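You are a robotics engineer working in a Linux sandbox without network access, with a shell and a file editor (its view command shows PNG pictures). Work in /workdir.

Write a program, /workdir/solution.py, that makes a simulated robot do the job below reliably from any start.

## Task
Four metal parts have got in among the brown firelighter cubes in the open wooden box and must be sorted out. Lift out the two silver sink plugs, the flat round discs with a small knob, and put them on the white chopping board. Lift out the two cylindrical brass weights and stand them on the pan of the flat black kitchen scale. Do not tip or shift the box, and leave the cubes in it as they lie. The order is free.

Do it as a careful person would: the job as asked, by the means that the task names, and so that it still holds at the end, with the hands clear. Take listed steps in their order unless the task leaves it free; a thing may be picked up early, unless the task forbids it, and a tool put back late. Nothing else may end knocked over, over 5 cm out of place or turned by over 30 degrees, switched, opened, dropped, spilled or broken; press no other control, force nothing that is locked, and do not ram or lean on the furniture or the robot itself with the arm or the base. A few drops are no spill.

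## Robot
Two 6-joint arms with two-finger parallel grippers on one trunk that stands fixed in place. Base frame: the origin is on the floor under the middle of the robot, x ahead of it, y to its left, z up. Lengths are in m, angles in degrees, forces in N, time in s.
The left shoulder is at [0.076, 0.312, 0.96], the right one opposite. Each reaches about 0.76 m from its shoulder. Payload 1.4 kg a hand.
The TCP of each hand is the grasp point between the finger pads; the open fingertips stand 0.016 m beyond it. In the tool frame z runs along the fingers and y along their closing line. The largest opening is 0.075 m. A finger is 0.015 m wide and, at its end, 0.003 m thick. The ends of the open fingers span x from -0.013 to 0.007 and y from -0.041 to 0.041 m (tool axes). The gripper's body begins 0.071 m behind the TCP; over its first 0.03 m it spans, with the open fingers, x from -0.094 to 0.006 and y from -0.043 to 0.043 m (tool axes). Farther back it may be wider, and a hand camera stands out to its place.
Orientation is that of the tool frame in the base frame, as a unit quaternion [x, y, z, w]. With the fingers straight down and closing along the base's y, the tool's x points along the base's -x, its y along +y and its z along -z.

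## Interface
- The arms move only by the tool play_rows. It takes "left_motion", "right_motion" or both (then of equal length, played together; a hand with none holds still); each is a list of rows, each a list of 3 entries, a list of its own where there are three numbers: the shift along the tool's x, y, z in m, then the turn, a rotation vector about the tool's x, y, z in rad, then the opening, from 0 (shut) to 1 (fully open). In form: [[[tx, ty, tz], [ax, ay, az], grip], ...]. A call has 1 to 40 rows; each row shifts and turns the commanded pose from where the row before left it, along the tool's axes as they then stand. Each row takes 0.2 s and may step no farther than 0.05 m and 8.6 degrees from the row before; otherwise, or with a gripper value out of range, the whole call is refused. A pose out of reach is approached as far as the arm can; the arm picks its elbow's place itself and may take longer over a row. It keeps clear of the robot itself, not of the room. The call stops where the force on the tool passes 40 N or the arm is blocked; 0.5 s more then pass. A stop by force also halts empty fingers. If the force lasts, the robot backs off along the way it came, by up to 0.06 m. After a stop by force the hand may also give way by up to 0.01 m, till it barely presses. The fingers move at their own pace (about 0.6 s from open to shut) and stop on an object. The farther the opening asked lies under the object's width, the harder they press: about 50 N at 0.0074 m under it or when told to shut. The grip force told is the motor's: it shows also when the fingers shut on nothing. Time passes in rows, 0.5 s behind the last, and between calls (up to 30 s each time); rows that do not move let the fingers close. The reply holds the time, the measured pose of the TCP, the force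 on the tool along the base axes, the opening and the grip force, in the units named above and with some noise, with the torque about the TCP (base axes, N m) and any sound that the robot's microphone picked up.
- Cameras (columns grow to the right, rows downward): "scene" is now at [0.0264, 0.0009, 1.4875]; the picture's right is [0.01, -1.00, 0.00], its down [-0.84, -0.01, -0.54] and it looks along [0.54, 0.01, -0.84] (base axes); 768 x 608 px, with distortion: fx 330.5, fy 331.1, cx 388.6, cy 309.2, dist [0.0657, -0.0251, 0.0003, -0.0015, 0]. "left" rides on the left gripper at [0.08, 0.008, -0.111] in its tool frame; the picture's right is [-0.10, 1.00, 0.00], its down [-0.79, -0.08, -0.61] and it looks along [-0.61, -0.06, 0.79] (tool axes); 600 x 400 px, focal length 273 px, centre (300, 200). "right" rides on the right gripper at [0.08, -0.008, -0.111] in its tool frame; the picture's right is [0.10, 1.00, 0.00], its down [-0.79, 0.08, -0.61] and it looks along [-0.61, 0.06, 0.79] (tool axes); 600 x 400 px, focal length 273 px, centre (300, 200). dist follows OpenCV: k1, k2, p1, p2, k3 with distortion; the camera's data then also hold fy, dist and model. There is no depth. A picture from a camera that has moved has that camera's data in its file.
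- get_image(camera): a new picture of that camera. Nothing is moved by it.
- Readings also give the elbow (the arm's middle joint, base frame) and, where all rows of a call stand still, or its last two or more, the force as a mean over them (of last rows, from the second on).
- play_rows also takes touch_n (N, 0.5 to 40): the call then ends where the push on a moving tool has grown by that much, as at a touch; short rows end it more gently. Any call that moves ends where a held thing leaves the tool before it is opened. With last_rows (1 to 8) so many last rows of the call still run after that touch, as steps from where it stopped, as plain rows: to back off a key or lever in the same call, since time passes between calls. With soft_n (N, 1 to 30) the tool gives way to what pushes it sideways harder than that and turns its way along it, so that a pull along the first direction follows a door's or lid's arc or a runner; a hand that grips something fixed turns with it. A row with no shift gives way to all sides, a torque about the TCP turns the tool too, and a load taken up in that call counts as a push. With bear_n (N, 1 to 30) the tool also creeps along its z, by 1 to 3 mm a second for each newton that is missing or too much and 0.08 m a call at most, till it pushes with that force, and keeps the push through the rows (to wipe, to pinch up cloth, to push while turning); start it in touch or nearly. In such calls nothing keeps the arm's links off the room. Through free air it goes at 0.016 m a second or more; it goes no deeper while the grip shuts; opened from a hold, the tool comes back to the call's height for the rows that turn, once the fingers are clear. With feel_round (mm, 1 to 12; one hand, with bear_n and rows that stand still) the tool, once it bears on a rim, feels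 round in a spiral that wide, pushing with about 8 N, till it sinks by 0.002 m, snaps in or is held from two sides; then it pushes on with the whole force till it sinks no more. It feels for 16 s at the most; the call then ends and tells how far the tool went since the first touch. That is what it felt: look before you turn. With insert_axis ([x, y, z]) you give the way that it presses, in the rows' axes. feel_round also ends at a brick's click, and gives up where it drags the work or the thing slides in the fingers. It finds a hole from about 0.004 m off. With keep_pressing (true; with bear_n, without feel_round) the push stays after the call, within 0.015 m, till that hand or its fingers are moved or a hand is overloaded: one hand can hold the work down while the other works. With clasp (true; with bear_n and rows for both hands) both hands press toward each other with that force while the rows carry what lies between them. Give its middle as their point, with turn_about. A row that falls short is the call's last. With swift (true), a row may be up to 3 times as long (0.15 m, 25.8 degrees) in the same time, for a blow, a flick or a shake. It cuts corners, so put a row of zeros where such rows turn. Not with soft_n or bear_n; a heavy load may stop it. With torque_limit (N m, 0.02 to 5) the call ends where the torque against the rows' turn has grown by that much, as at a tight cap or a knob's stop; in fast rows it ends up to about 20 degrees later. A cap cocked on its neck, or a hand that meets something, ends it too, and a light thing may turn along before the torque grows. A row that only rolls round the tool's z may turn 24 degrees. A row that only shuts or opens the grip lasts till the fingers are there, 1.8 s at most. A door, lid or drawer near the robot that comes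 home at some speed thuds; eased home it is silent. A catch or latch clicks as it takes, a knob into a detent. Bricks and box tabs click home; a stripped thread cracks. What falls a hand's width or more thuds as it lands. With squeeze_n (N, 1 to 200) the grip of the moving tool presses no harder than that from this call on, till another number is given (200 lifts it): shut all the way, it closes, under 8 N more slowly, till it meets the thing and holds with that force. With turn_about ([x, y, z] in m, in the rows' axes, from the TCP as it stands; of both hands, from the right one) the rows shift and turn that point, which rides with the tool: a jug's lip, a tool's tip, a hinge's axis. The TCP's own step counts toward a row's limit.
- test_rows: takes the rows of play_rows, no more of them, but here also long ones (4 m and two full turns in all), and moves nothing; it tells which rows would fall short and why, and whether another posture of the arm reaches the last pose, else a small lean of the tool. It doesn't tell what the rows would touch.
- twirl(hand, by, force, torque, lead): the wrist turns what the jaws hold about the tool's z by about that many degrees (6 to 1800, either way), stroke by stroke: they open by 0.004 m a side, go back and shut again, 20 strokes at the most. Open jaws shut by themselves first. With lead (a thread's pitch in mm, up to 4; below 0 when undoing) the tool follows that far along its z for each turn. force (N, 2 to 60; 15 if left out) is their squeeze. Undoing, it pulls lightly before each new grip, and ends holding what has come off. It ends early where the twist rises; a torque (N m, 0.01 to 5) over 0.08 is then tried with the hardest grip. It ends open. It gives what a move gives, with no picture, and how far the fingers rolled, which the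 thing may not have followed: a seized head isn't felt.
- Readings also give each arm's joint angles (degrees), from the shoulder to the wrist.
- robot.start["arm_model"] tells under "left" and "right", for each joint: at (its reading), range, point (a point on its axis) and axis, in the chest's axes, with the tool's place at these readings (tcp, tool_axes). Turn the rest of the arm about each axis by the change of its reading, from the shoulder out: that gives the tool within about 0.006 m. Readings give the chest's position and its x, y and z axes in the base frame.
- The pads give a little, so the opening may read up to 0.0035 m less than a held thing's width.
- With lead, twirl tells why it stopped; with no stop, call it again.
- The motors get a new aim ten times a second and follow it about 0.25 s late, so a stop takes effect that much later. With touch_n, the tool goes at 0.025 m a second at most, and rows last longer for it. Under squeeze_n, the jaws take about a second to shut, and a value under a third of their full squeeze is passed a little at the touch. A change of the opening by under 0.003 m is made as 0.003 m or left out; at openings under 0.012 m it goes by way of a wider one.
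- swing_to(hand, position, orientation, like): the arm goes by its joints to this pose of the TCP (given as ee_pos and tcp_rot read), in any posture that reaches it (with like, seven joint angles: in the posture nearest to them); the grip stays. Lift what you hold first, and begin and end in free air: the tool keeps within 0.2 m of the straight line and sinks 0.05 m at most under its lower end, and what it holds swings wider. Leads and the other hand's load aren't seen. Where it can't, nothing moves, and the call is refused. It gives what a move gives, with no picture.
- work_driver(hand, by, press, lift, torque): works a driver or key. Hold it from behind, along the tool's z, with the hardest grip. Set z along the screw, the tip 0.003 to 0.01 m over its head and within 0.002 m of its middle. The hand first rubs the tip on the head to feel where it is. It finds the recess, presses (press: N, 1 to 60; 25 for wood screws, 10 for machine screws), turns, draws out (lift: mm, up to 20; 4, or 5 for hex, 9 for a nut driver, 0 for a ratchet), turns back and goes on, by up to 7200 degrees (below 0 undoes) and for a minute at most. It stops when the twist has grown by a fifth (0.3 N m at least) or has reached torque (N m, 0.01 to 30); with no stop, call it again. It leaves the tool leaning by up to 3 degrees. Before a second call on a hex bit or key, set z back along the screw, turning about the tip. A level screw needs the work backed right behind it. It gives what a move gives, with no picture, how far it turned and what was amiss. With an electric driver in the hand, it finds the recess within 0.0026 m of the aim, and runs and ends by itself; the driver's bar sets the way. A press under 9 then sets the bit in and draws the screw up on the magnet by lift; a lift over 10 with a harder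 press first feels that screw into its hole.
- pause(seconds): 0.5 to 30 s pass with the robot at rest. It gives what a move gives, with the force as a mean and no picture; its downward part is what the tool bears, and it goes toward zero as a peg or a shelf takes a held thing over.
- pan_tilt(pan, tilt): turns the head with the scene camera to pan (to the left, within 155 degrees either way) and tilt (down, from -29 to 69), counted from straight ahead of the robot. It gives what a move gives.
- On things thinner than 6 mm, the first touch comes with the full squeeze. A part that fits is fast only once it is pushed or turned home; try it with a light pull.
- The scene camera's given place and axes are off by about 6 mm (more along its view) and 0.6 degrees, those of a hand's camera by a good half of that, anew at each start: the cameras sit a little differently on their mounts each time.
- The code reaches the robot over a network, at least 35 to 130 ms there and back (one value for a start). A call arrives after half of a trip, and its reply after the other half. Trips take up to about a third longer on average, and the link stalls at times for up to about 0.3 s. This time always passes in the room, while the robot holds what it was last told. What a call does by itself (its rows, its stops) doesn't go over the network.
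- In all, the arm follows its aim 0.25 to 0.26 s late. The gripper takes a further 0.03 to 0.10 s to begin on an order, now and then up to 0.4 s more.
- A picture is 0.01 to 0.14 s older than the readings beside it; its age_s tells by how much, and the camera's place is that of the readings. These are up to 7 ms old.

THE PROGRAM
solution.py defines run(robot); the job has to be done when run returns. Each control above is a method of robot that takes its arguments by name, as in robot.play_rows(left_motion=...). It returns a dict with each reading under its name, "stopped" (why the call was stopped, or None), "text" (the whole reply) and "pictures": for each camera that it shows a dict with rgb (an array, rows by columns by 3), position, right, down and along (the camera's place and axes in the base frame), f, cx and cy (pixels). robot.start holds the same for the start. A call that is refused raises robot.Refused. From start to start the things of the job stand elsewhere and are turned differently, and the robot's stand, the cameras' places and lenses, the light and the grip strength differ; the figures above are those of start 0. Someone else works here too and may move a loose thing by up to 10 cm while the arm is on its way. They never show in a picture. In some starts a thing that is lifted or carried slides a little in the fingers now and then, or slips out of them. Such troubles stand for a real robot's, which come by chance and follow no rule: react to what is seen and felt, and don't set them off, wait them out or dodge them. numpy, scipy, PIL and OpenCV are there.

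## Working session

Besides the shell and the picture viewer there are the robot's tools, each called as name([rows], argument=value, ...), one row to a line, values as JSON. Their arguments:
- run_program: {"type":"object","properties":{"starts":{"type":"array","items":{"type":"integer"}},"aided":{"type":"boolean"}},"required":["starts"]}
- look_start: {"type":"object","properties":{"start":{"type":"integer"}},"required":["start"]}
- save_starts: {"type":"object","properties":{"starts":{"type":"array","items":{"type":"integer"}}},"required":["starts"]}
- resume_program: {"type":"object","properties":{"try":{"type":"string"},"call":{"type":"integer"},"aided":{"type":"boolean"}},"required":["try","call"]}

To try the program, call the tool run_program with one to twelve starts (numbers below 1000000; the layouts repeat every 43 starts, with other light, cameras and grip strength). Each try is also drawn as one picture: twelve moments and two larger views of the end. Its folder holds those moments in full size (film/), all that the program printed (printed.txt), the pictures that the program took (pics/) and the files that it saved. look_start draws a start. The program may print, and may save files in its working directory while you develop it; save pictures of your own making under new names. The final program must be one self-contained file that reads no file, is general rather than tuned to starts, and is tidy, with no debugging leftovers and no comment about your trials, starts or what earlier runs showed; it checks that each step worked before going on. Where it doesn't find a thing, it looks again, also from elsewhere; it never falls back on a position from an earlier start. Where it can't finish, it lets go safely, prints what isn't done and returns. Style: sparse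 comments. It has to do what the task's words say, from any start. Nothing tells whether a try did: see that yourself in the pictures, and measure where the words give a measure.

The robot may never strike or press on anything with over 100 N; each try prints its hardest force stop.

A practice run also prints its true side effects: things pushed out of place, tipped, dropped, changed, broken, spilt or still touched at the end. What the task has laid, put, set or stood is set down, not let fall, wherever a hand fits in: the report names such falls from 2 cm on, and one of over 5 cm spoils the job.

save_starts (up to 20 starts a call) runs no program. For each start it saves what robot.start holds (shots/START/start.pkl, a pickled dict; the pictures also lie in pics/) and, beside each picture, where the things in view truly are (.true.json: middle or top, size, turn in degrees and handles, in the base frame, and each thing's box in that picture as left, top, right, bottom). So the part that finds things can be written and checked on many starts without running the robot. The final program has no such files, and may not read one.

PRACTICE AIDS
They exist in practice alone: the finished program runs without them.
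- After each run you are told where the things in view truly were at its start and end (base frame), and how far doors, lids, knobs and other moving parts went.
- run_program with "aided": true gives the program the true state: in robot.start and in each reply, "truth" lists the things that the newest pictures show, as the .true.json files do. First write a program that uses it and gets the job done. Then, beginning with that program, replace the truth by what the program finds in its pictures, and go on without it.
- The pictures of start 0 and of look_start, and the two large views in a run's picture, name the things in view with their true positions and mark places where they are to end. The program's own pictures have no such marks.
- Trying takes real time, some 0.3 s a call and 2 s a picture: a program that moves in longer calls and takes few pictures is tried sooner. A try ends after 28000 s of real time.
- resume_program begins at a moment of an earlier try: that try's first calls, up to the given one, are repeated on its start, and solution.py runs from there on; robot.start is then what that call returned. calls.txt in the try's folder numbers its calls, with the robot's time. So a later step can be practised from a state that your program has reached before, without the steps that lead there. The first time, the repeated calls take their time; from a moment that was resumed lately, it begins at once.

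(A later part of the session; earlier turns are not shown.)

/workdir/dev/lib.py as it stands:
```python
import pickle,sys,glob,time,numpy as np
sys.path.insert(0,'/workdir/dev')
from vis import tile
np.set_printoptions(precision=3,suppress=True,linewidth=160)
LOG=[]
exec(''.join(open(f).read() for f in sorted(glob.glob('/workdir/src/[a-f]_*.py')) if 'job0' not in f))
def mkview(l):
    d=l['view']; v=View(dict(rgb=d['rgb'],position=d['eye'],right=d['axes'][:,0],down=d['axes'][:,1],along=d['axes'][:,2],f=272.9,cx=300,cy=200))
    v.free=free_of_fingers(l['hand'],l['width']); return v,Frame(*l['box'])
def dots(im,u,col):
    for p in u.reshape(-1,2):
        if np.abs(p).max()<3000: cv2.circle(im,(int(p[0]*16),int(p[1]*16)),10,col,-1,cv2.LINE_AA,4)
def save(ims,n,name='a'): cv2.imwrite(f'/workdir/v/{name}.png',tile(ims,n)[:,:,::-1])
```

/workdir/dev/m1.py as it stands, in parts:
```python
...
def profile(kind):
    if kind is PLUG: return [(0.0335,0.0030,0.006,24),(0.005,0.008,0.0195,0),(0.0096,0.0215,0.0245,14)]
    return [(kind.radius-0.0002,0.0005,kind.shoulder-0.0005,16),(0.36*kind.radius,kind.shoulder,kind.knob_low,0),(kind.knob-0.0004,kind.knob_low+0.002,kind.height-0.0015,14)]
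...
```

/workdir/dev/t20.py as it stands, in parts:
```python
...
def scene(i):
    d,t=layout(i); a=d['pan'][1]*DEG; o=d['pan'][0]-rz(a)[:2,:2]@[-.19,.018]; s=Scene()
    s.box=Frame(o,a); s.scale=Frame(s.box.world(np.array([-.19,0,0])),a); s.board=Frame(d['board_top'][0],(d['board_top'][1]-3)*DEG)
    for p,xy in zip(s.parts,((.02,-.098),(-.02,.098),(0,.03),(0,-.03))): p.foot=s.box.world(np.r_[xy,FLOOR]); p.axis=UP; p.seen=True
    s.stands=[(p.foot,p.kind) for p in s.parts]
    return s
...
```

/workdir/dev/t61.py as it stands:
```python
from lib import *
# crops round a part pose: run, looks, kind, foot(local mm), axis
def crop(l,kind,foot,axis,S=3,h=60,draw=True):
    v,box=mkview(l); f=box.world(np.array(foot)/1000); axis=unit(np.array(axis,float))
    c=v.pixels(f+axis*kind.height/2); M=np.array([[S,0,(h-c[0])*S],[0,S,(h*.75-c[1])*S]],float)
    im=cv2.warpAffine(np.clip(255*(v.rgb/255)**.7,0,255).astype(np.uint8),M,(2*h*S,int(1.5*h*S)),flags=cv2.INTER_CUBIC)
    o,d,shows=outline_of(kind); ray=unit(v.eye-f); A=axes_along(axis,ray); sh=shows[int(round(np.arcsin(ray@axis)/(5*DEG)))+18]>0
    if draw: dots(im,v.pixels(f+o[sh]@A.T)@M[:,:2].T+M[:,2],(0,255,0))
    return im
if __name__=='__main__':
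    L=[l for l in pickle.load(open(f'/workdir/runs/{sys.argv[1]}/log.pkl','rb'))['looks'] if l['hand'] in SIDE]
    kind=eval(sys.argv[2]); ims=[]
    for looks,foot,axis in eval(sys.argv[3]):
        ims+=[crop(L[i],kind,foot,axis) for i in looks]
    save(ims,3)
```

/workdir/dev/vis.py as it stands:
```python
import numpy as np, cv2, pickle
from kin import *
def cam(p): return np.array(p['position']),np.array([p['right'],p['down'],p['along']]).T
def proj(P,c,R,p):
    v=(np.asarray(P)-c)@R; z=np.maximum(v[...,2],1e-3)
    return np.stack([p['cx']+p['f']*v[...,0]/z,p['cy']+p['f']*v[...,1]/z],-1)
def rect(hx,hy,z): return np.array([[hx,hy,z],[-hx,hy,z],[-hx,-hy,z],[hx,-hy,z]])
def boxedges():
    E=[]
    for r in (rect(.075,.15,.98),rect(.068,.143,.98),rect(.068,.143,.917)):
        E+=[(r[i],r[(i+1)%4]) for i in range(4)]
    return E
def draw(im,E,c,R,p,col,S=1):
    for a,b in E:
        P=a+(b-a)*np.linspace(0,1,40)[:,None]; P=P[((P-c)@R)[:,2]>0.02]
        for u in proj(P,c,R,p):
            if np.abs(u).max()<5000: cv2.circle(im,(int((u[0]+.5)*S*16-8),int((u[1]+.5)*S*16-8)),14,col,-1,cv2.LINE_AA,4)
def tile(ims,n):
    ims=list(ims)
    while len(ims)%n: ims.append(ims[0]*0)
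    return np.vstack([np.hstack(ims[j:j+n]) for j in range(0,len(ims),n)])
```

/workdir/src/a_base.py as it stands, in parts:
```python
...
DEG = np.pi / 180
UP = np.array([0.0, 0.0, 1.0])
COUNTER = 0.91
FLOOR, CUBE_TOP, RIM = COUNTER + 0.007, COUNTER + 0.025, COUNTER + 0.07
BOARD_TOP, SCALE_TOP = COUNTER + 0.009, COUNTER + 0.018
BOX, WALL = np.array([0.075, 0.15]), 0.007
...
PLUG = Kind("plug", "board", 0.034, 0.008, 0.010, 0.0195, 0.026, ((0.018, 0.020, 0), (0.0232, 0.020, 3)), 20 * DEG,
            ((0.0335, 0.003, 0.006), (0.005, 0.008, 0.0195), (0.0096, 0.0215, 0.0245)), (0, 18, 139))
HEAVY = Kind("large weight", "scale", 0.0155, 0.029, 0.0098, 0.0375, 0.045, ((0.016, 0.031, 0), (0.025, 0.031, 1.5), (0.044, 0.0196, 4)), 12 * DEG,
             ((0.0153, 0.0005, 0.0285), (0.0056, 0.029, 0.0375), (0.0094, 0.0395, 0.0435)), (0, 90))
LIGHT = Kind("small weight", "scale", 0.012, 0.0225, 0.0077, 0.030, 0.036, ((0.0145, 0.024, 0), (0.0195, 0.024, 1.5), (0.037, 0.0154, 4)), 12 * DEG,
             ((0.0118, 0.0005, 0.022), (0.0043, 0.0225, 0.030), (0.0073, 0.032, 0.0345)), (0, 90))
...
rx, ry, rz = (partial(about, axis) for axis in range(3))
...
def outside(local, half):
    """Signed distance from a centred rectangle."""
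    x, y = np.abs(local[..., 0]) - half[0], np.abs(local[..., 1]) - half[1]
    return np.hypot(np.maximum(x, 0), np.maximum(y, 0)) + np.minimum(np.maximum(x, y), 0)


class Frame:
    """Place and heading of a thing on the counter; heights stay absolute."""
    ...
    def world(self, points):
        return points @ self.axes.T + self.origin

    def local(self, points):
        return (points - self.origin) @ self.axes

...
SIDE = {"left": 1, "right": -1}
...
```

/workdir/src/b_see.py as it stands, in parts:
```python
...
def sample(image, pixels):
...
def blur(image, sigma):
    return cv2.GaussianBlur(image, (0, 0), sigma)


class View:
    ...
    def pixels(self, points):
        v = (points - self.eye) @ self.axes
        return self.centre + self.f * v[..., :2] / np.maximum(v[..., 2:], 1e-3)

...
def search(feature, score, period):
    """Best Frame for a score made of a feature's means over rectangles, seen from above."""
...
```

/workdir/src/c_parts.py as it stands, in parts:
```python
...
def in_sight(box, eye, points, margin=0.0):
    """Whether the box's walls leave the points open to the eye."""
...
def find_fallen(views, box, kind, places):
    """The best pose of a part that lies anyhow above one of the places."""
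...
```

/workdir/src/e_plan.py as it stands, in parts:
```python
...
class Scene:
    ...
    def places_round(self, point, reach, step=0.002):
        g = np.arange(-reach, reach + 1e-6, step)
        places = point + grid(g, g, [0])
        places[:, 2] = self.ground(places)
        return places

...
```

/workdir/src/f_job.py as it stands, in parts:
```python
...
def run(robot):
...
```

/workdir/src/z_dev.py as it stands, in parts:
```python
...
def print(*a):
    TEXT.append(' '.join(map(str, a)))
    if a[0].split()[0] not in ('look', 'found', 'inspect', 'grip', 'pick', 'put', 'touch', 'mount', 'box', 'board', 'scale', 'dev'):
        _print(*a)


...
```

```bash
cd /workdir/dev; cat t30.py t32.py | head -70; python - <<'E'
import pickle,glob
for d in sorted(glob.glob('/workdir/runs/021_*')):
    L=pickle.load(open(d+'/log.pkl','rb'))['looks']
    D=[l for l in L if l['hand']=='drop']
    print(d[-11:],len(L),[ (t['name'][:5],t['centre'],t['tilt'],t.get('yaw'),t.get('handles')) for t in (D[-1]['truth'] or []) if 'plug' in t['name'] or 'weight' in t['name']])
E
```

```text
from t20 import *
for i in map(int,sys.argv[1:]):
    s=scene(i); print('layout',i,s.box.origin[:2].round(2),round(s.box.yaw/DEG))
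    for k in (3,2,1):
        p=s.parts[k]
        for o in s.parts: o.seen=o is p
        lim=68-p.kind.radius*1000-3
        for y in (0,):
            line=f'{p.kind.name[:5]} y{y:4d}'
            for x in (lim,lim-7,lim-14,lim-21,lim-28,-lim+7,-lim):
                p.foot=s.box.world(np.array([x/1000,y/1000,FLOOR])); best=None
                for a in arms:
                    for gi,g in enumerate(p.kind.grips):
                        for w in s.ways(a,p,g):
                            if best is None or w.cost+g[2]<best[0]: best=(w.cost+g[2],a.hand[0],gi,w.tilt/DEG,w.gap*1000)
                line+=f' |{x:3.0f} '+('     ---      ' if best is None else '%4.1f %s%d %2.0f %4.1f'%best)
            print(line,flush=True)
from t20 import *
import lib
for i in (25,22,34):
    s=scene(i); p=s.parts[0]
    for o in s.parts[1:]: o.seen=0
    for elbow in (28,22,16):
        LOWEST[2]=elbow*DEG
        line=f'{i} elbow {elbow}'
        for padz in (0.006,0.010,0.014):
            sw,t,r=grid(np.arange(-48,49,3)*DEG,np.arange(20,70,1)*DEG,np.arange(-30,31,10)*DEG).T
            off=p.foot-arm_base('left'); h=np.arctan2(off[1],off[0])+sw
            R=tool(h,t,r); P=p.foot+0.0232*UP-R@np.array([0,0,padz])
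            ok=arms[0].spare((P,R))>0
            hand=hand_shape('left',0.02+0.010); low=hand[:,2]>-0.022
            g=np.where(ok,s.clearance(placed((P,R),hand),low,p).min(1),-1)
            k=g.argmax(); k0=np.where(r==0,g,-1).argmax()
            line+=f' | pad{padz*1000:.0f} {g[k0]*1000:.1f} (sw{sw[k0]/DEG:.0f} t{t[k0]/DEG:.0f}) roll {g[k]*1000:.1f} ({sw[k]/DEG:.0f} {t[k]/DEG:.0f} {r[k]/DEG:.0f})'
        print(line)
021_start13 52 [('plug', [0.483, -0.169, 0.936], 138, -37.0, [[0.486, -0.164, 0.929]]), ('plug', [0.531, -0.079, 0.932], 0, 62.0, [[0.531, -0.079, 0.941]]), ('two h', [0.664, -0.013, 0.925], 90, 100.0, None)]
021_start14 52 [('plug', [0.642, -0.157, 0.932], 0, 18.0, [[0.642, -0.157, 0.941]]), ('plug', [0.552, -0.134, 0.932], 0, 104.0, [[0.552, -0.134, 0.941]]), ('two h', [0.444, 0.054, 0.94], 0, 91.0, None), ('hundr', [0.461, 0.133, 0.929], 90, 113.0, None)]
021_start15 52 [('plug', [0.542, 0.094, 0.949], 97, 94.0, [[0.551, 0.095, 0.948]]), ('plug', [0.613, -0.131, 0.932], 0, 99.0, [[0.613, -0.131, 0.941]]), ('hundr', [0.699, -0.062, 0.922], 90, -72.0, None)]
021_start16 52 [('plug', [0.55, -0.07, 0.923], 0, -177.0, [[0.55, -0.07, 0.932]]), ('plug', [0.43, -0.11, 0.927], 139, -68.0, [[0.425, -0.113, 0.92]]), ('two h', [0.467, 0.1, 0.94], 0, 99.0, None), ('hundr', [0.647, 0.077, 0.94], 90, -12.0, None)]
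021_start17 52 [('plug', [0.486, 0.219, 0.93], 0, 70.0, [[0.486, 0.219, 0.939]]), ('plug', [0.673, -0.086, 0.932], 0, 108.0, [[0.673, -0.086, 0.941]]), ('two h', [0.503, 0.108, 0.94], 0, 89.0, None), ('hundr', [0.536, 0.113, 0.929], 90, -109.0, None)]
021_start20 52 [('plug', [0.68, 0.003, 0.927], 139, -117.0, [[0.679, -0.003, 0.92]]), ('plug', [0.585, -0.11, 0.932], 0, 72.0, [[0.585, -0.11, 0.941]]), ('two h', [0.535, 0.124, 0.932], 90, 51.0, None), ('hundr', [0.58, 0.185, 0.928], 0, 57.0, None)]
021_start21 48 [('plug', [0.45, 0.228, 0.93], 0, 88.0, [[0.45, 0.228, 0.939]]), ('plug', [0.492, 0.052, 0.934], 138, -107.0, [[0.498, 0.049, 0.927]]), ('two h', [0.56, 0.11, 0.939], 43, 87.0, None), ('hundr', [0.656, 0.149, 0.94], 90, -116.0, None)]
021_start23 52 [('plug', [0.707, 0.04, 0.93], 12, -168.0, [[0.707, 0.042, 0.939]]), ('plug', [0.619, -0.007, 0.932], 0, 85.0, [[0.619, -0.007, 0.941]]), ('hundr', [0.545, 0.173, 0.929], 90, 61.0, None)]
```

```bash
cd /workdir/dev; cat > fb0.py <<'E'
from lib import *
KN={'plug':PLUG,'two h':HEAVY,'hundr':LIGHT}
C=[]
def raw(l): return dict(view=dict(l['view'],rgb=np.asarray(l['view']['rgb']).astype(np.uint8)),hand=l['hand'],width=l['width'],box=l['box'])
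for d in sorted(glob.glob('/workdir/runs/021_*')):
    L=pickle.load(open(d+'/log.pkl','rb'))['looks']; had=[]
    for i,l in enumerate(L):
        if l['hand']!='drop': continue
        H=[]
        for m in L[i+1:]:
            if m['hand'] not in SIDE or m['width']<0.07 or len(H)==6: break
            H.append(m)
        H=[m for m in H if m['share']>0.6]
        for t in l['truth'] or []:
            if t['name'][:5] in KN and 'centre' in t:
                kind=KN[t['name'][:5]]; c=np.array(t['centre'])
                if t['tilt']<3 or any(np.linalg.norm(c-h)<0.003 for h in had): continue
                W=[]
                for m in H:
                    v,box=mkview(m); W.append(float(sample(v.free,v.pixels(c[None]))[0]*in_sight(box,v.eye,c[None])[0]*min(1,0.2/np.linalg.norm(v.eye-c))))
                use=[m for m,w in zip(H,W) if w>0.3]
                print(d[-11:],t['name'][:5],(box.local(c)*1000).round(),t['tilt'],np.round(W,1))
                if len(use)>=2:
                    had.append(c)
                    C.append(dict(tag=d[-7:],looks=[raw(m) for m in use],kind=kind.name,centre=c,tilt=t['tilt'],knob=t.get('handles') and np.array(t['handles'][0])))
def add(run,idx,kind,c,tilt):
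    L=[l for l in pickle.load(open(f'/workdir/runs/{run}/log.pkl','rb'))['looks'] if l['hand'] in SIDE]
    C.append(dict(tag=run[-7:],looks=[raw(L[i]) for i in idx],kind=kind.name,centre=np.array(c),tilt=tilt,knob=None))
for idx in ((31,32,33),(34,35,36),(28,29,30),(38,39,40),range(22,28)): add('034_start73',idx,PLUG,[0.521,0.182,0.941],22)
pickle.dump(C,open('fallen.pkl','wb')); print(len(C))
E
python fb0.py; grep -n "^look\|^found\|^pick\|^The" ../runs/033_start61/log.txt | awk '{ if ($1 ~ /look/) {printf "%d ", n; n++}; print}' | sed -n 17,36p | cut -c1-100
```

```text
021_start13 two h [ 181. -204.  925.] 90 [0.4 0.  0.4 0.  0.6 0.5]
021_start13 plug [  32. -279.  935.] 123 [0.  0.4 0.4 0.  0.  0. ]
021_start13 hundr [ 98. -17. 922.] 90 [0. 0. 0. 0. 0. 0.]
021_start13 plug [   1. -361.  936.] 138 [0.4 0.4 0.  0.  0.  0. ]
021_start14 hundr [ 34.  57. 929.] 90 [0.6 0.7 0.7 0.5 0.5 0.6]
021_start15 plug [ 64. -28. 950.] 98 [0.7 0.6 0.6 0.6 0.6 0.5]
021_start15 plug [ 63. -37. 949.] 97 [0.6 0.6 0.5 0.7 0.7 0.7]
021_start15 two h [100. -69. 925.] 90 [0. 0. 0. 0. 0. 0.]
021_start15 hundr [ 221. -192.  922.] 90 [0.4 0.4 0.  0.6 0.6 0. ]
021_start16 hundr [231. -61. 940.] 90 [0.4 0.4 0.5 0.5 0.4 0. ]
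021_start16 plug [  12. -246.  927.] 139 [0.5 0.  0.  0.7 0.  0. ]
021_start17 plug [ -5.  82. 941.] 20 [0.8 0.8 1.  0.5 0.6 0.5]
021_start17 hundr [ 44. -18. 929.] 90 [0.6 0.6 0.6 0.6 0.7 0.6]
021_start20 two h [ 46. -63. 932.] 90 [0.5 0.6 0.5 0.7 0.6 0.6]
021_start20 plug [ 191. -183.  927.] 139 [0.4 0.  0.4 0.6 0.5 0. ]
021_start21 plug [ 39. -74. 934.] 139 [0.5 0.6 0.5 0.8 0.7 0.6]
021_start21 hundr [190.  16. 940.] 90 [0.5 0.5 0.5 0.5 0.5 0. ]
021_start21 plug [ 26. -81. 934.] 138 []
021_start21 two h [ 94. -23. 939.] 43 []
021_start23 two h [ 95. -36. 946.] 20 [0.  0.  0.  0.  0.6 0. ]
021_start23 hundr [ 10. -38. 929.] 90 [0.7 0.6 0.7 0.5 0.5 0.8]
021_start23 plug [ 171. -171.  930.] 12 [0.4 0.5 0.4 0.  0.  0.5]
22
37:The plug has to be tried again: the right arm stopped: stopped in row 5 (right hand): the held th
8 43:look right 1 0.99 208 1.2 [-0.1  0.  -0.1] [-0.8 -1.3 -0.1]
9 44:look right 1 0.98 188 0.8 [0.1 0.  0. ] [ 0.3  0.6 -0.5]
10 45:look right 1 0.99 208 3.1 [0.2 0.1 0.2] [-1.3  3.   0.9]
46:found plug 3 0.06 [  28.1 -111.9  917. ]
47:found fallen 0.15 [  -6.6 -105.1  943.3] [ 0.45 -0.47 -0.76]
11 48:look right 1 0.95 254 3.5 [ 0.1 -0.3 -0.4] [ 2.  -2.   1.7]
12 49:look right 1 0.93 227 1.7 [ 0.1 -0.1  0.1] [-0.2  1.1  1. ]
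13 50:look right 1 0.99 237 1.3 [-0.1  0.1  0. ] [-0.2 -0.9 -0.8]
51:found plug 3 0.1 [ -19.8 -184.4  910. ]
52:found fallen 0.18 [  36.1 -168.8  935.3] [ 0.14 -0.6  -0.79]
14 53:look right 4 0.79 228 0.4 [-0.  -0.1  0. ] [ 0.2  0.  -0. ]
15 54:look right 1 0.94 227 1.0 [ 0.1 -0.   0. ] [-0.2  0.9  0.7]
16 55:look right 1 0.94 254 0.7 [0.1 0.  0.1] [-0.5  0.4 -0.2]
56:found plug 3 0.05 [  25.8 -234.1  919. ]
57:found fallen 0.11 [  29.  -173.7  935.9] [ 0.2  -0.6  -0.77]
17 60:look left 1 0.93 217 1.3 [-0.1 -0.1  0.1] [0.3 1.3 0.3]
18 61:look left 1 0.93 211 0.9 [-0.2  0.1 -0. ] [-0.8 -0.2  1. ]
19 62:look left 1 0.91 210 1.4 [ 0.  -0.2 -0. ] [ 0.2 -1.3  1.1]
20 64:look right 1 0.96 159 2.1 [-0.2 -0.  -0.3] [ 1.5 -0.8 -1. ]
```

```bash
cd /workdir/dev; cat >> fb0.py <<'E'
add('033_start61',(11,12,13),PLUG,[0.57,-0.164,0.927],139); add('033_start61',(14,15,16),PLUG,[0.57,-0.164,0.927],139)
pickle.dump(C,open('fallen.pkl','wb')); print(len(C))
E
python fb0.py | tail -1; python - <<'E'
from t61 import *
C=pickle.load(open('fallen.pkl','rb')); K={k.name:k for k in (PLUG,HEAVY,LIGHT)}; ims=[]
for c in C:
    if c['kind']=='plug' and c['tilt']>60:
        best=sorted(c['looks'],key=lambda l:np.linalg.norm(l['view']['eye']-c['centre']))[:2]
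        for l in best:
            box=Frame(*l['box']); ims.append(crop(l,PLUG,(box.local(c['centre'])-[0,0,.013])*1000,(0,0,1),S=2,h=55,draw=False))
save(ims,5)
E
```

```text
24
```

View /workdir/v/a.png

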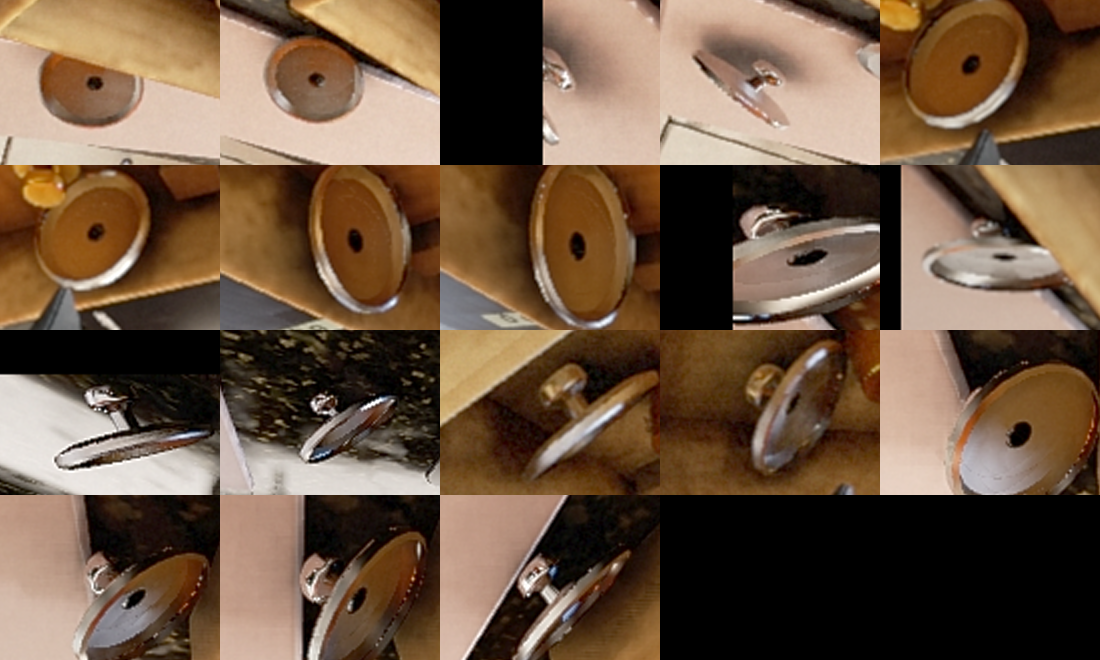

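```bash
cd /workdir/dev; cat > fb1.py <<'E'
from lib import *
import re
K={k.name:k for k in (PLUG,HEAVY,LIGHT)}
def raw(l): return dict(view=l['view'],hand=l['hand'],width=l['width'],box=l['box'])
U=[];E=[]
HOME={'plug':[(.02,-.098),(-.02,.098)],'large weight':[(0,-.03)],'small weight':[(0,.03)]}
for d in sorted(glob.glob('/workdir/runs/03[34]_*')+glob.glob('/workdir/runs/029_*')):
    if d.endswith('029_start54') or d.endswith('77'): continue
    L=[l for l in pickle.load(open(d+'/log.pkl','rb'))['looks'] if l['hand'] in SIDE]; i=-1
    for line in open(d+'/log.txt'):
        w=line.split()
        if not w: continue
        if w[0]=='look': i+=1
        elif w[0]=='found' and w[1]!='fallen':
            name=[n for n in K if n in line][0]; n,val=line[len('found ')+len(name):].split('[')[0].split(); n=int(n); val=float(val)
            foot=np.array([float(x) for x in re.search(r'\[(.*)\]',line).group(1).split()])/1000
            ls=[raw(l) for l in L[i-n+1:i+1]]; box=Frame(*ls[0]['box'])
            home=[h for h in HOME[name] if np.linalg.norm(foot[:2]-h)<0.005]
            if home and val>0.1 and n in (1,3,6):
                U.append(dict(tag=d[-7:],looks=ls,kind=name,centre=box.world(np.r_[home[0],FLOOR+K[name].height/2]),tilt=0,knob=None))
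            elif val<0.07 and n==3: E.append(dict(tag=d[-7:],looks=ls,kind=name,centre=box.world(foot+K[name].height/2*UP),tilt=0,knob=None))
pickle.dump((U,E),open('upright.pkl','wb'))
import collections; print(collections.Counter((u['kind'],len(u['looks'])) for u in U)); print([(e['tag'],e['kind'][:5]) for e in E])
E
python fb1.py; cat > fb.py <<'E'
import lib
from lib import *
K={k.name:k for k in (PLUG,HEAVY,LIGHT)}
C=pickle.load(open('fallen.pkl','rb')); U,E=pickle.load(open('upright.pkl','rb'))
class S0(Scene):
    def __init__(s,box,z): s.box=box; s.z=z
    def ground(s,p): return np.where(outside(s.box.local(p),BOX)<0,FLOOR,s.z)
def ground_of(c,box):
    low=c['centre'][2]-(0.017 if c['kind']=='plug' and c['tilt']>60 else 0.013 if c['kind']=='plug' else K[c['kind']].radius)
    return min((COUNTER,BOARD_TOP,SCALE_TOP),key=lambda z:abs(z-low)+(z>low+0.002))
def one(c,off=(0.006,-0.005,0)):
    vb=[mkview(l) for l in c['looks']]; views=[v for v,_ in vb]; box=vb[0][1]; kind=K[c['kind']]
    places=S0(box,ground_of(c,box)).places_round(c['centre']+off,0.02)
    val,foot,axis=lib.find_fallen(views,box,kind,places)
    return val,(foot+axis*kind.height/2-c['centre'])*1000,np.arccos(axis[2])/DEG,foot,axis
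def bench(cases,name,show=False):
    R=[one(c) for c in cases]
    e=np.array([np.linalg.norm(r[1]) for r in R]); t=np.array([abs(r[2]-c['tilt']) for r,c in zip(R,cases)]); v=np.array([r[0] for r in R])
    if show:
        for c,r in zip(cases,R): print('  ',c['tag'],c['kind'][:5],len(c['looks']),c['tilt'],f'{r[2]:.0f} v{r[0]:.2f}',r[1].round(0))
    print(f'{name:28s} n{len(R)} err med {np.median(e):.1f} >4: {(e>4).sum()} >8: {(e>8).sum()} | tilt med {np.median(t):.0f} >10: {(t>10).sum()} >40: {(t>40).sum()} | v {np.percentile(v,10):.2f}/{np.median(v):.2f}/{v.max():.2f}',flush=True)
UP_=[u for u in U if u['kind']=='plug' and len(u['looks'])==1][:14]
if __name__=='__main__':
    t=time.time(); bench(C,'fallen',True); print(time.time()-t); bench(UP_,'upright plugs'); bench(E,'empty',True)
E
python fb.py
```

```text
Counter({('plug', 1): 60, ('plug', 6): 44, ('large weight', 6): 21, ('small weight', 6): 21, ('small weight', 1): 21, ('large weight', 1): 21, ('plug', 3): 2})
[('start58', 'large'), ('start61', 'plug'), ('start61', 'plug'), ('start64', 'small'), ('start70', 'large'), ('start73', 'plug'), ('start75', 'small'), ('start75', 'small')]
   start13 large 4 90 89 v0.24 [-8. -5.  1.]
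   start13 plug 2 123 132 v0.41 [-11.   1.   4.]
   start13 plug 2 138 139 v0.09 [-21.  12.  -0.]
   start14 small 6 90 89 v0.19 [-4. -4. -0.]
   start15 plug 6 98 100 v0.33 [-11.  -0.  -1.]
   start15 plug 6 97 100 v0.32 [-10.  -0.  -0.]
   start15 small 4 90 90 v0.21 [-13.   2.  -0.]
   start16 small 5 90 89 v0.16 [-2.  9.  0.]
   start16 plug 2 139 139 v0.18 [-15.  13.   3.]
   start17 plug 6 20 21 v0.26 [ 3. -9. -2.]
   start17 small 6 90 90 v0.17 [ 15. -15.   0.]
   start20 large 6 90 90 v0.23 [-0.  4.  0.]
   start20 plug 4 139 138 v0.16 [5. 3. 1.]
   start21 plug 6 139 140 v0.23 [-10.   5.   1.]
   start21 small 5 90 88 v0.21 [-11.   2.   0.]
   start23 small 6 90 88 v0.17 [-3. -4.  0.]
   start23 plug 4 12 0 v0.11 [-5. -1. -1.]
   start73 plug 3 22 24 v0.39 [-5.  9. -1.]
   start73 plug 3 22 23 v0.25 [-5. 12.  0.]
   start73 plug 3 22 22 v0.17 [-7. 10.  1.]
   start73 plug 3 22 155 v0.40 [ -7.  11. -10.]
   start73 plug 6 22 21 v0.32 [-6. 10. -2.]
   start61 plug 3 139 143 v0.19 [12. 12. -2.]
   start61 plug 3 139 140 v0.11 [ 5.  7. -1.]
fallen                       n24 err med 11.0 >4: 23 >8: 19 | tilt med 1 >10: 2 >40: 1 | v 0.13/0.21/0.41
46.70008111000061
upright plugs                n14 err med 6.9 >4: 8 >8: 6 | tilt med 12 >10: 8 >40: 3 | v 0.21/0.23/0.31
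   start58 large 3 0 93 v0.09 [32. 11. -7.]
   start61 plug 3 0 141 v0.14 [-24.  -1.   3.]
   start61 plug 3 0 138 v0.05 [-11.   4.   4.]
   start64 small 3 0 90 v0.07 [-0.  3. -6.]
   start70 large 3 0 88 v0.07 [21.  3. -7.]
   start73 plug 3 0 21 v0.17 [-14.   2.  13.]
   start75 small 3 0 90 v0.15 [-16. -31.  -4.]
   start75 small 3 0 90 v0.06 [22. 21. -4.]
empty                        n8 err med 23.4 >4: 8 >8: 7 | tilt med 90 >10: 8 >40: 7 | v 0.05/0.08/0.17
```

```bash
cd /workdir/dev; python - <<'E'
s=open('fb.py').read()
s=s.replace("class S0","""import t20
for c in C:
    tb=t20.scene(int(c['tag'][5:])%43).box; box=Frame(*c['looks'][0]['box']); dy=(box.yaw-tb.yaw+np.pi/2)%np.pi-np.pi/2
    c['centre']=box.origin+rz(dy)@(c['centre']-tb.origin)
class S0""")
s=s.replace("UP_=[u for u in U if u['kind']=='plug' and len(u['looks'])==1][:14]","UP_=[dict(u,looks=u['looks'][3*(i%2):][:3]) for i,u in enumerate([u for u in U if u['kind']=='plug' and len(u['looks'])==6][::3])]\nE=[e for e in E if e['tag'] not in('start73','start75')]")
open('fb.py','w').write(s)
E
python fb.py
```

```text
   start13 large 4 90 87 v0.24 [-3.  1.  1.]
   start13 plug 2 123 136 v0.41 [-1.  2.  2.]
   start13 plug 2 138 143 v0.12 [-20.  12.  -1.]
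   start14 small 6 90 90 v0.19 [ 0. -0. -0.]
   start15 plug 6 98 101 v0.33 [ 1.  0. -1.]
   start15 plug 6 97 99 v0.32 [ 1.  1. -0.]
   start15 small 4 90 90 v0.21 [-1.  3.  0.]
   start16 small 5 90 89 v0.15 [-1.  1.  0.]
   start16 plug 2 139 139 v0.16 [-14.   6.   0.]
   start17 plug 6 20 21 v0.26 [ 1. -1. -1.]
   start17 small 6 90 88 v0.17 [13. -7.  0.]
   start20 large 6 90 89 v0.23 [-1.  0.  0.]
   start20 plug 4 139 139 v0.16 [5. 0. 1.]
   start21 plug 6 139 141 v0.24 [-0.  2.  1.]
   start21 small 5 90 88 v0.21 [-1. -1.  1.]
   start23 small 6 90 88 v0.18 [ 2. -0.  0.]
   start23 plug 4 12 1 v0.11 [-2.  2. -0.]
   start73 plug 3 22 18 v0.39 [ 1. -1. -1.]
   start73 plug 3 22 23 v0.24 [ 2.  1. -0.]
   start73 plug 3 22 22 v0.17 [0. 1. 1.]
   start73 plug 3 22 19 v0.40 [-0. -1.  0.]
   start73 plug 6 22 21 v0.32 [-0. -1. -2.]
   start61 plug 3 139 142 v0.18 [ 7.  7. -1.]
   start61 plug 3 139 139 v0.11 [ 2.  2. -0.]
fallen                       n24 err med 2.1 >4: 5 >8: 4 | tilt med 2 >10: 2 >40: 0 | v 0.13/0.21/0.41
47.3715386390686
upright plugs                n15 err med 2.3 >4: 6 >8: 4 | tilt med 4 >10: 6 >40: 1 | v 0.13/0.19/0.34
   start58 large 3 0 93 v0.09 [32. 11. -7.]
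   start61 plug 3 0 141 v0.14 [-24.  -1.   3.]
   start61 plug 3 0 138 v0.05 [-11.   4.   4.]
   start64 small 3 0 90 v0.07 [-0.  3. -6.]
   start70 large 3 0 88 v0.07 [21.  3. -7.]
empty                        n5 err med 22.4 >4: 5 >8: 4 | tilt med 93 >10: 5 >40: 5 | v 0.05/0.07/0.14
```

```bash
cd /workdir/dev; cat > fb2.py <<'E'
from fb import *
import fb
P=dict(bp=0,bpw=1.0,soft=0.03,hole=0,pw=1.0,knobw=1.0,rim=(0.0335,0.003,0.006),inner=0)
def edge_tensor(view,sigma):
    if sigma not in view.tensors:
        colour=np.log(blur(view.rgb,0.6)+14)
        if P['bp']: colour=colour-P['bpw']*blur(colour,P['bp'])
        gx,gy=(cv2.Sobel(colour,-1,*d)/8*(0.03/P['soft']) for d in ((1,0),(0,1)))
        view.tensors[sigma]=blur(np.dstack([(gx*gx).sum(2),(gx*gy).sum(2),(gy*gy).sum(2)]),sigma)
    return view.tensors[sigma]
cache={}
def outline_of(kind):
    key=(kind.name,str(P))
    if key in cache: return cache[key]
    rows=[];w=[]
    prof=kind.profile if kind is not PLUG else (P['rim'],)+kind.profile[1:]
    for i,(radius,low,high) in enumerate(prof):
        count=0 if i==1 else 10+int(420*radius)
        for a in (np.arange(count)+0.5)*2*np.pi/max(count,1):
            for z,s in ((low,-1),(high,1)):
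                faint=s*(np.cos(a)>0 and high-low<0.01)
                rows.append([radius*np.cos(a),radius*np.sin(a),z,-np.sin(a),np.cos(a),0,faint]); w.append(1 if i==0 else P['knobw'])
        for z in np.arange(low+0.002,high-0.001,0.004):
            rows+=[[0,s*radius,z,0,0,1,0] for s in (-1,1)]; w+=[1 if i==0 else P['knobw']]*2
    if kind is PLUG:
        for a in (np.arange(P['hole'])+0.5)*2*np.pi/max(1,P['hole']):
            rows.append([.0045*np.cos(a),.0045*np.sin(a),prof[0][1],-np.sin(a),np.cos(a),0,0]); w.append(1)
        for a in (np.arange(P['inner'])+0.5)*2*np.pi/max(1,P['inner']):
            rows.append([.028*np.cos(a),.028*np.sin(a),prof[0][2],-np.sin(a),np.cos(a),0,0]); w.append(1)
    rows,rays=np.array(rows),ry(np.arange(90,-91,-5)*DEG)[:,:,0]
    points=rows[:,None,:3]+rays[:,None,None]*np.arange(0.001,0.08,0.0005)[:,None]
    r,z=np.hypot(points[...,0],points[...,1]),points[...,2]
    hidden=np.any([(r<radius-2e-4)&(z>low+2e-4)&(z<high-2e-4) for radius,low,high in prof],(0,3))
    shows=(~hidden&(rows[:,6]*rays[:,2:]<=0))*np.array(w)
    n=shows.sum(1,keepdims=True)
    cache[key]=rows[:,:3],rows[:,3:6],shows/n*(n/n.max())**(1-P['pw'])
    return cache[key]
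lib.edge_tensor=edge_tensor; lib.outline_of=outline_of
if __name__=='__main__':
    base=dict(P)
    for ch in eval(sys.argv[1]):
        P.update(base); P.update(ch)
        bench(C,str(ch)); bench(UP_,'   upright'); bench(E,'   empty')
E
(python fb2.py "[dict(bp=3,soft=0.02),dict(hole=10),dict(knobw=2,hole=14)]" > /tmp/a.txt &  python fb2.py "[dict(bp=2,soft=0.015),dict(soft=0.06),dict(inner=16,hole=10)]" > /tmp/b.txt; wait); cat /tmp/a.txt /tmp/b.txt
```

```text
{'bp': 3, 'soft': 0.02}      n24 err med 2.5 >4: 8 >8: 3 | tilt med 2 >10: 1 >40: 0 | v 0.13/0.20/0.39
   upright                   n15 err med 2.0 >4: 6 >8: 3 | tilt med 5 >10: 6 >40: 0 | v 0.11/0.18/0.34
   empty                     n5 err med 24.4 >4: 5 >8: 5 | tilt med 109 >10: 5 >40: 5 | v 0.06/0.07/0.12
{'hole': 10}                 n24 err med 2.5 >4: 5 >8: 1 | tilt med 1 >10: 2 >40: 0 | v 0.11/0.20/0.40
   upright                   n15 err med 3.1 >4: 6 >8: 4 | tilt med 4 >10: 6 >40: 1 | v 0.12/0.19/0.34
   empty                     n5 err med 19.6 >4: 5 >8: 4 | tilt med 90 >10: 5 >40: 4 | v 0.05/0.07/0.09
{'knobw': 2, 'hole': 14}     n24 err med 2.3 >4: 6 >8: 2 | tilt med 2 >10: 2 >40: 0 | v 0.11/0.20/0.37
   upright                   n15 err med 2.5 >4: 6 >8: 4 | tilt med 7 >10: 7 >40: 1 | v 0.14/0.20/0.34
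   empty                     n5 err med 20.4 >4: 5 >8: 3 | tilt med 95 >10: 5 >40: 5 | v 0.06/0.08/0.10
{'bp': 2, 'soft': 0.015}     n24 err med 3.7 >4: 12 >8: 4 | tilt med 2 >10: 1 >40: 0 | v 0.12/0.20/0.39
   upright                   n15 err med 2.3 >4: 5 >8: 4 | tilt med 4 >10: 5 >40: 1 | v 0.11/0.18/0.32
   empty                     n5 err med 23.0 >4: 5 >8: 5 | tilt med 94 >10: 5 >40: 5 | v 0.06/0.08/0.12
{'soft': 0.06}               n24 err med 2.1 >4: 4 >8: 4 | tilt med 1 >10: 2 >40: 0 | v 0.12/0.20/0.38
   upright                   n15 err med 2.2 >4: 6 >8: 4 | tilt med 4 >10: 6 >40: 1 | v 0.12/0.18/0.32
   empty                     n5 err med 22.7 >4: 5 >8: 4 | tilt med 92 >10: 5 >40: 5 | v 0.05/0.06/0.12
{'inner': 16, 'hole': 10}    n24 err med 3.0 >4: 7 >8: 3 | tilt med 2 >10: 2 >40: 1 | v 0.11/0.20/0.38
   upright                   n15 err med 2.2 >4: 6 >8: 4 | tilt med 4 >10: 6 >40: 1 | v 0.12/0.19/0.34
   empty                     n5 err med 22.8 >4: 5 >8: 4 | tilt med 95 >10: 5 >40: 5 | v 0.06/0.07/0.11
```

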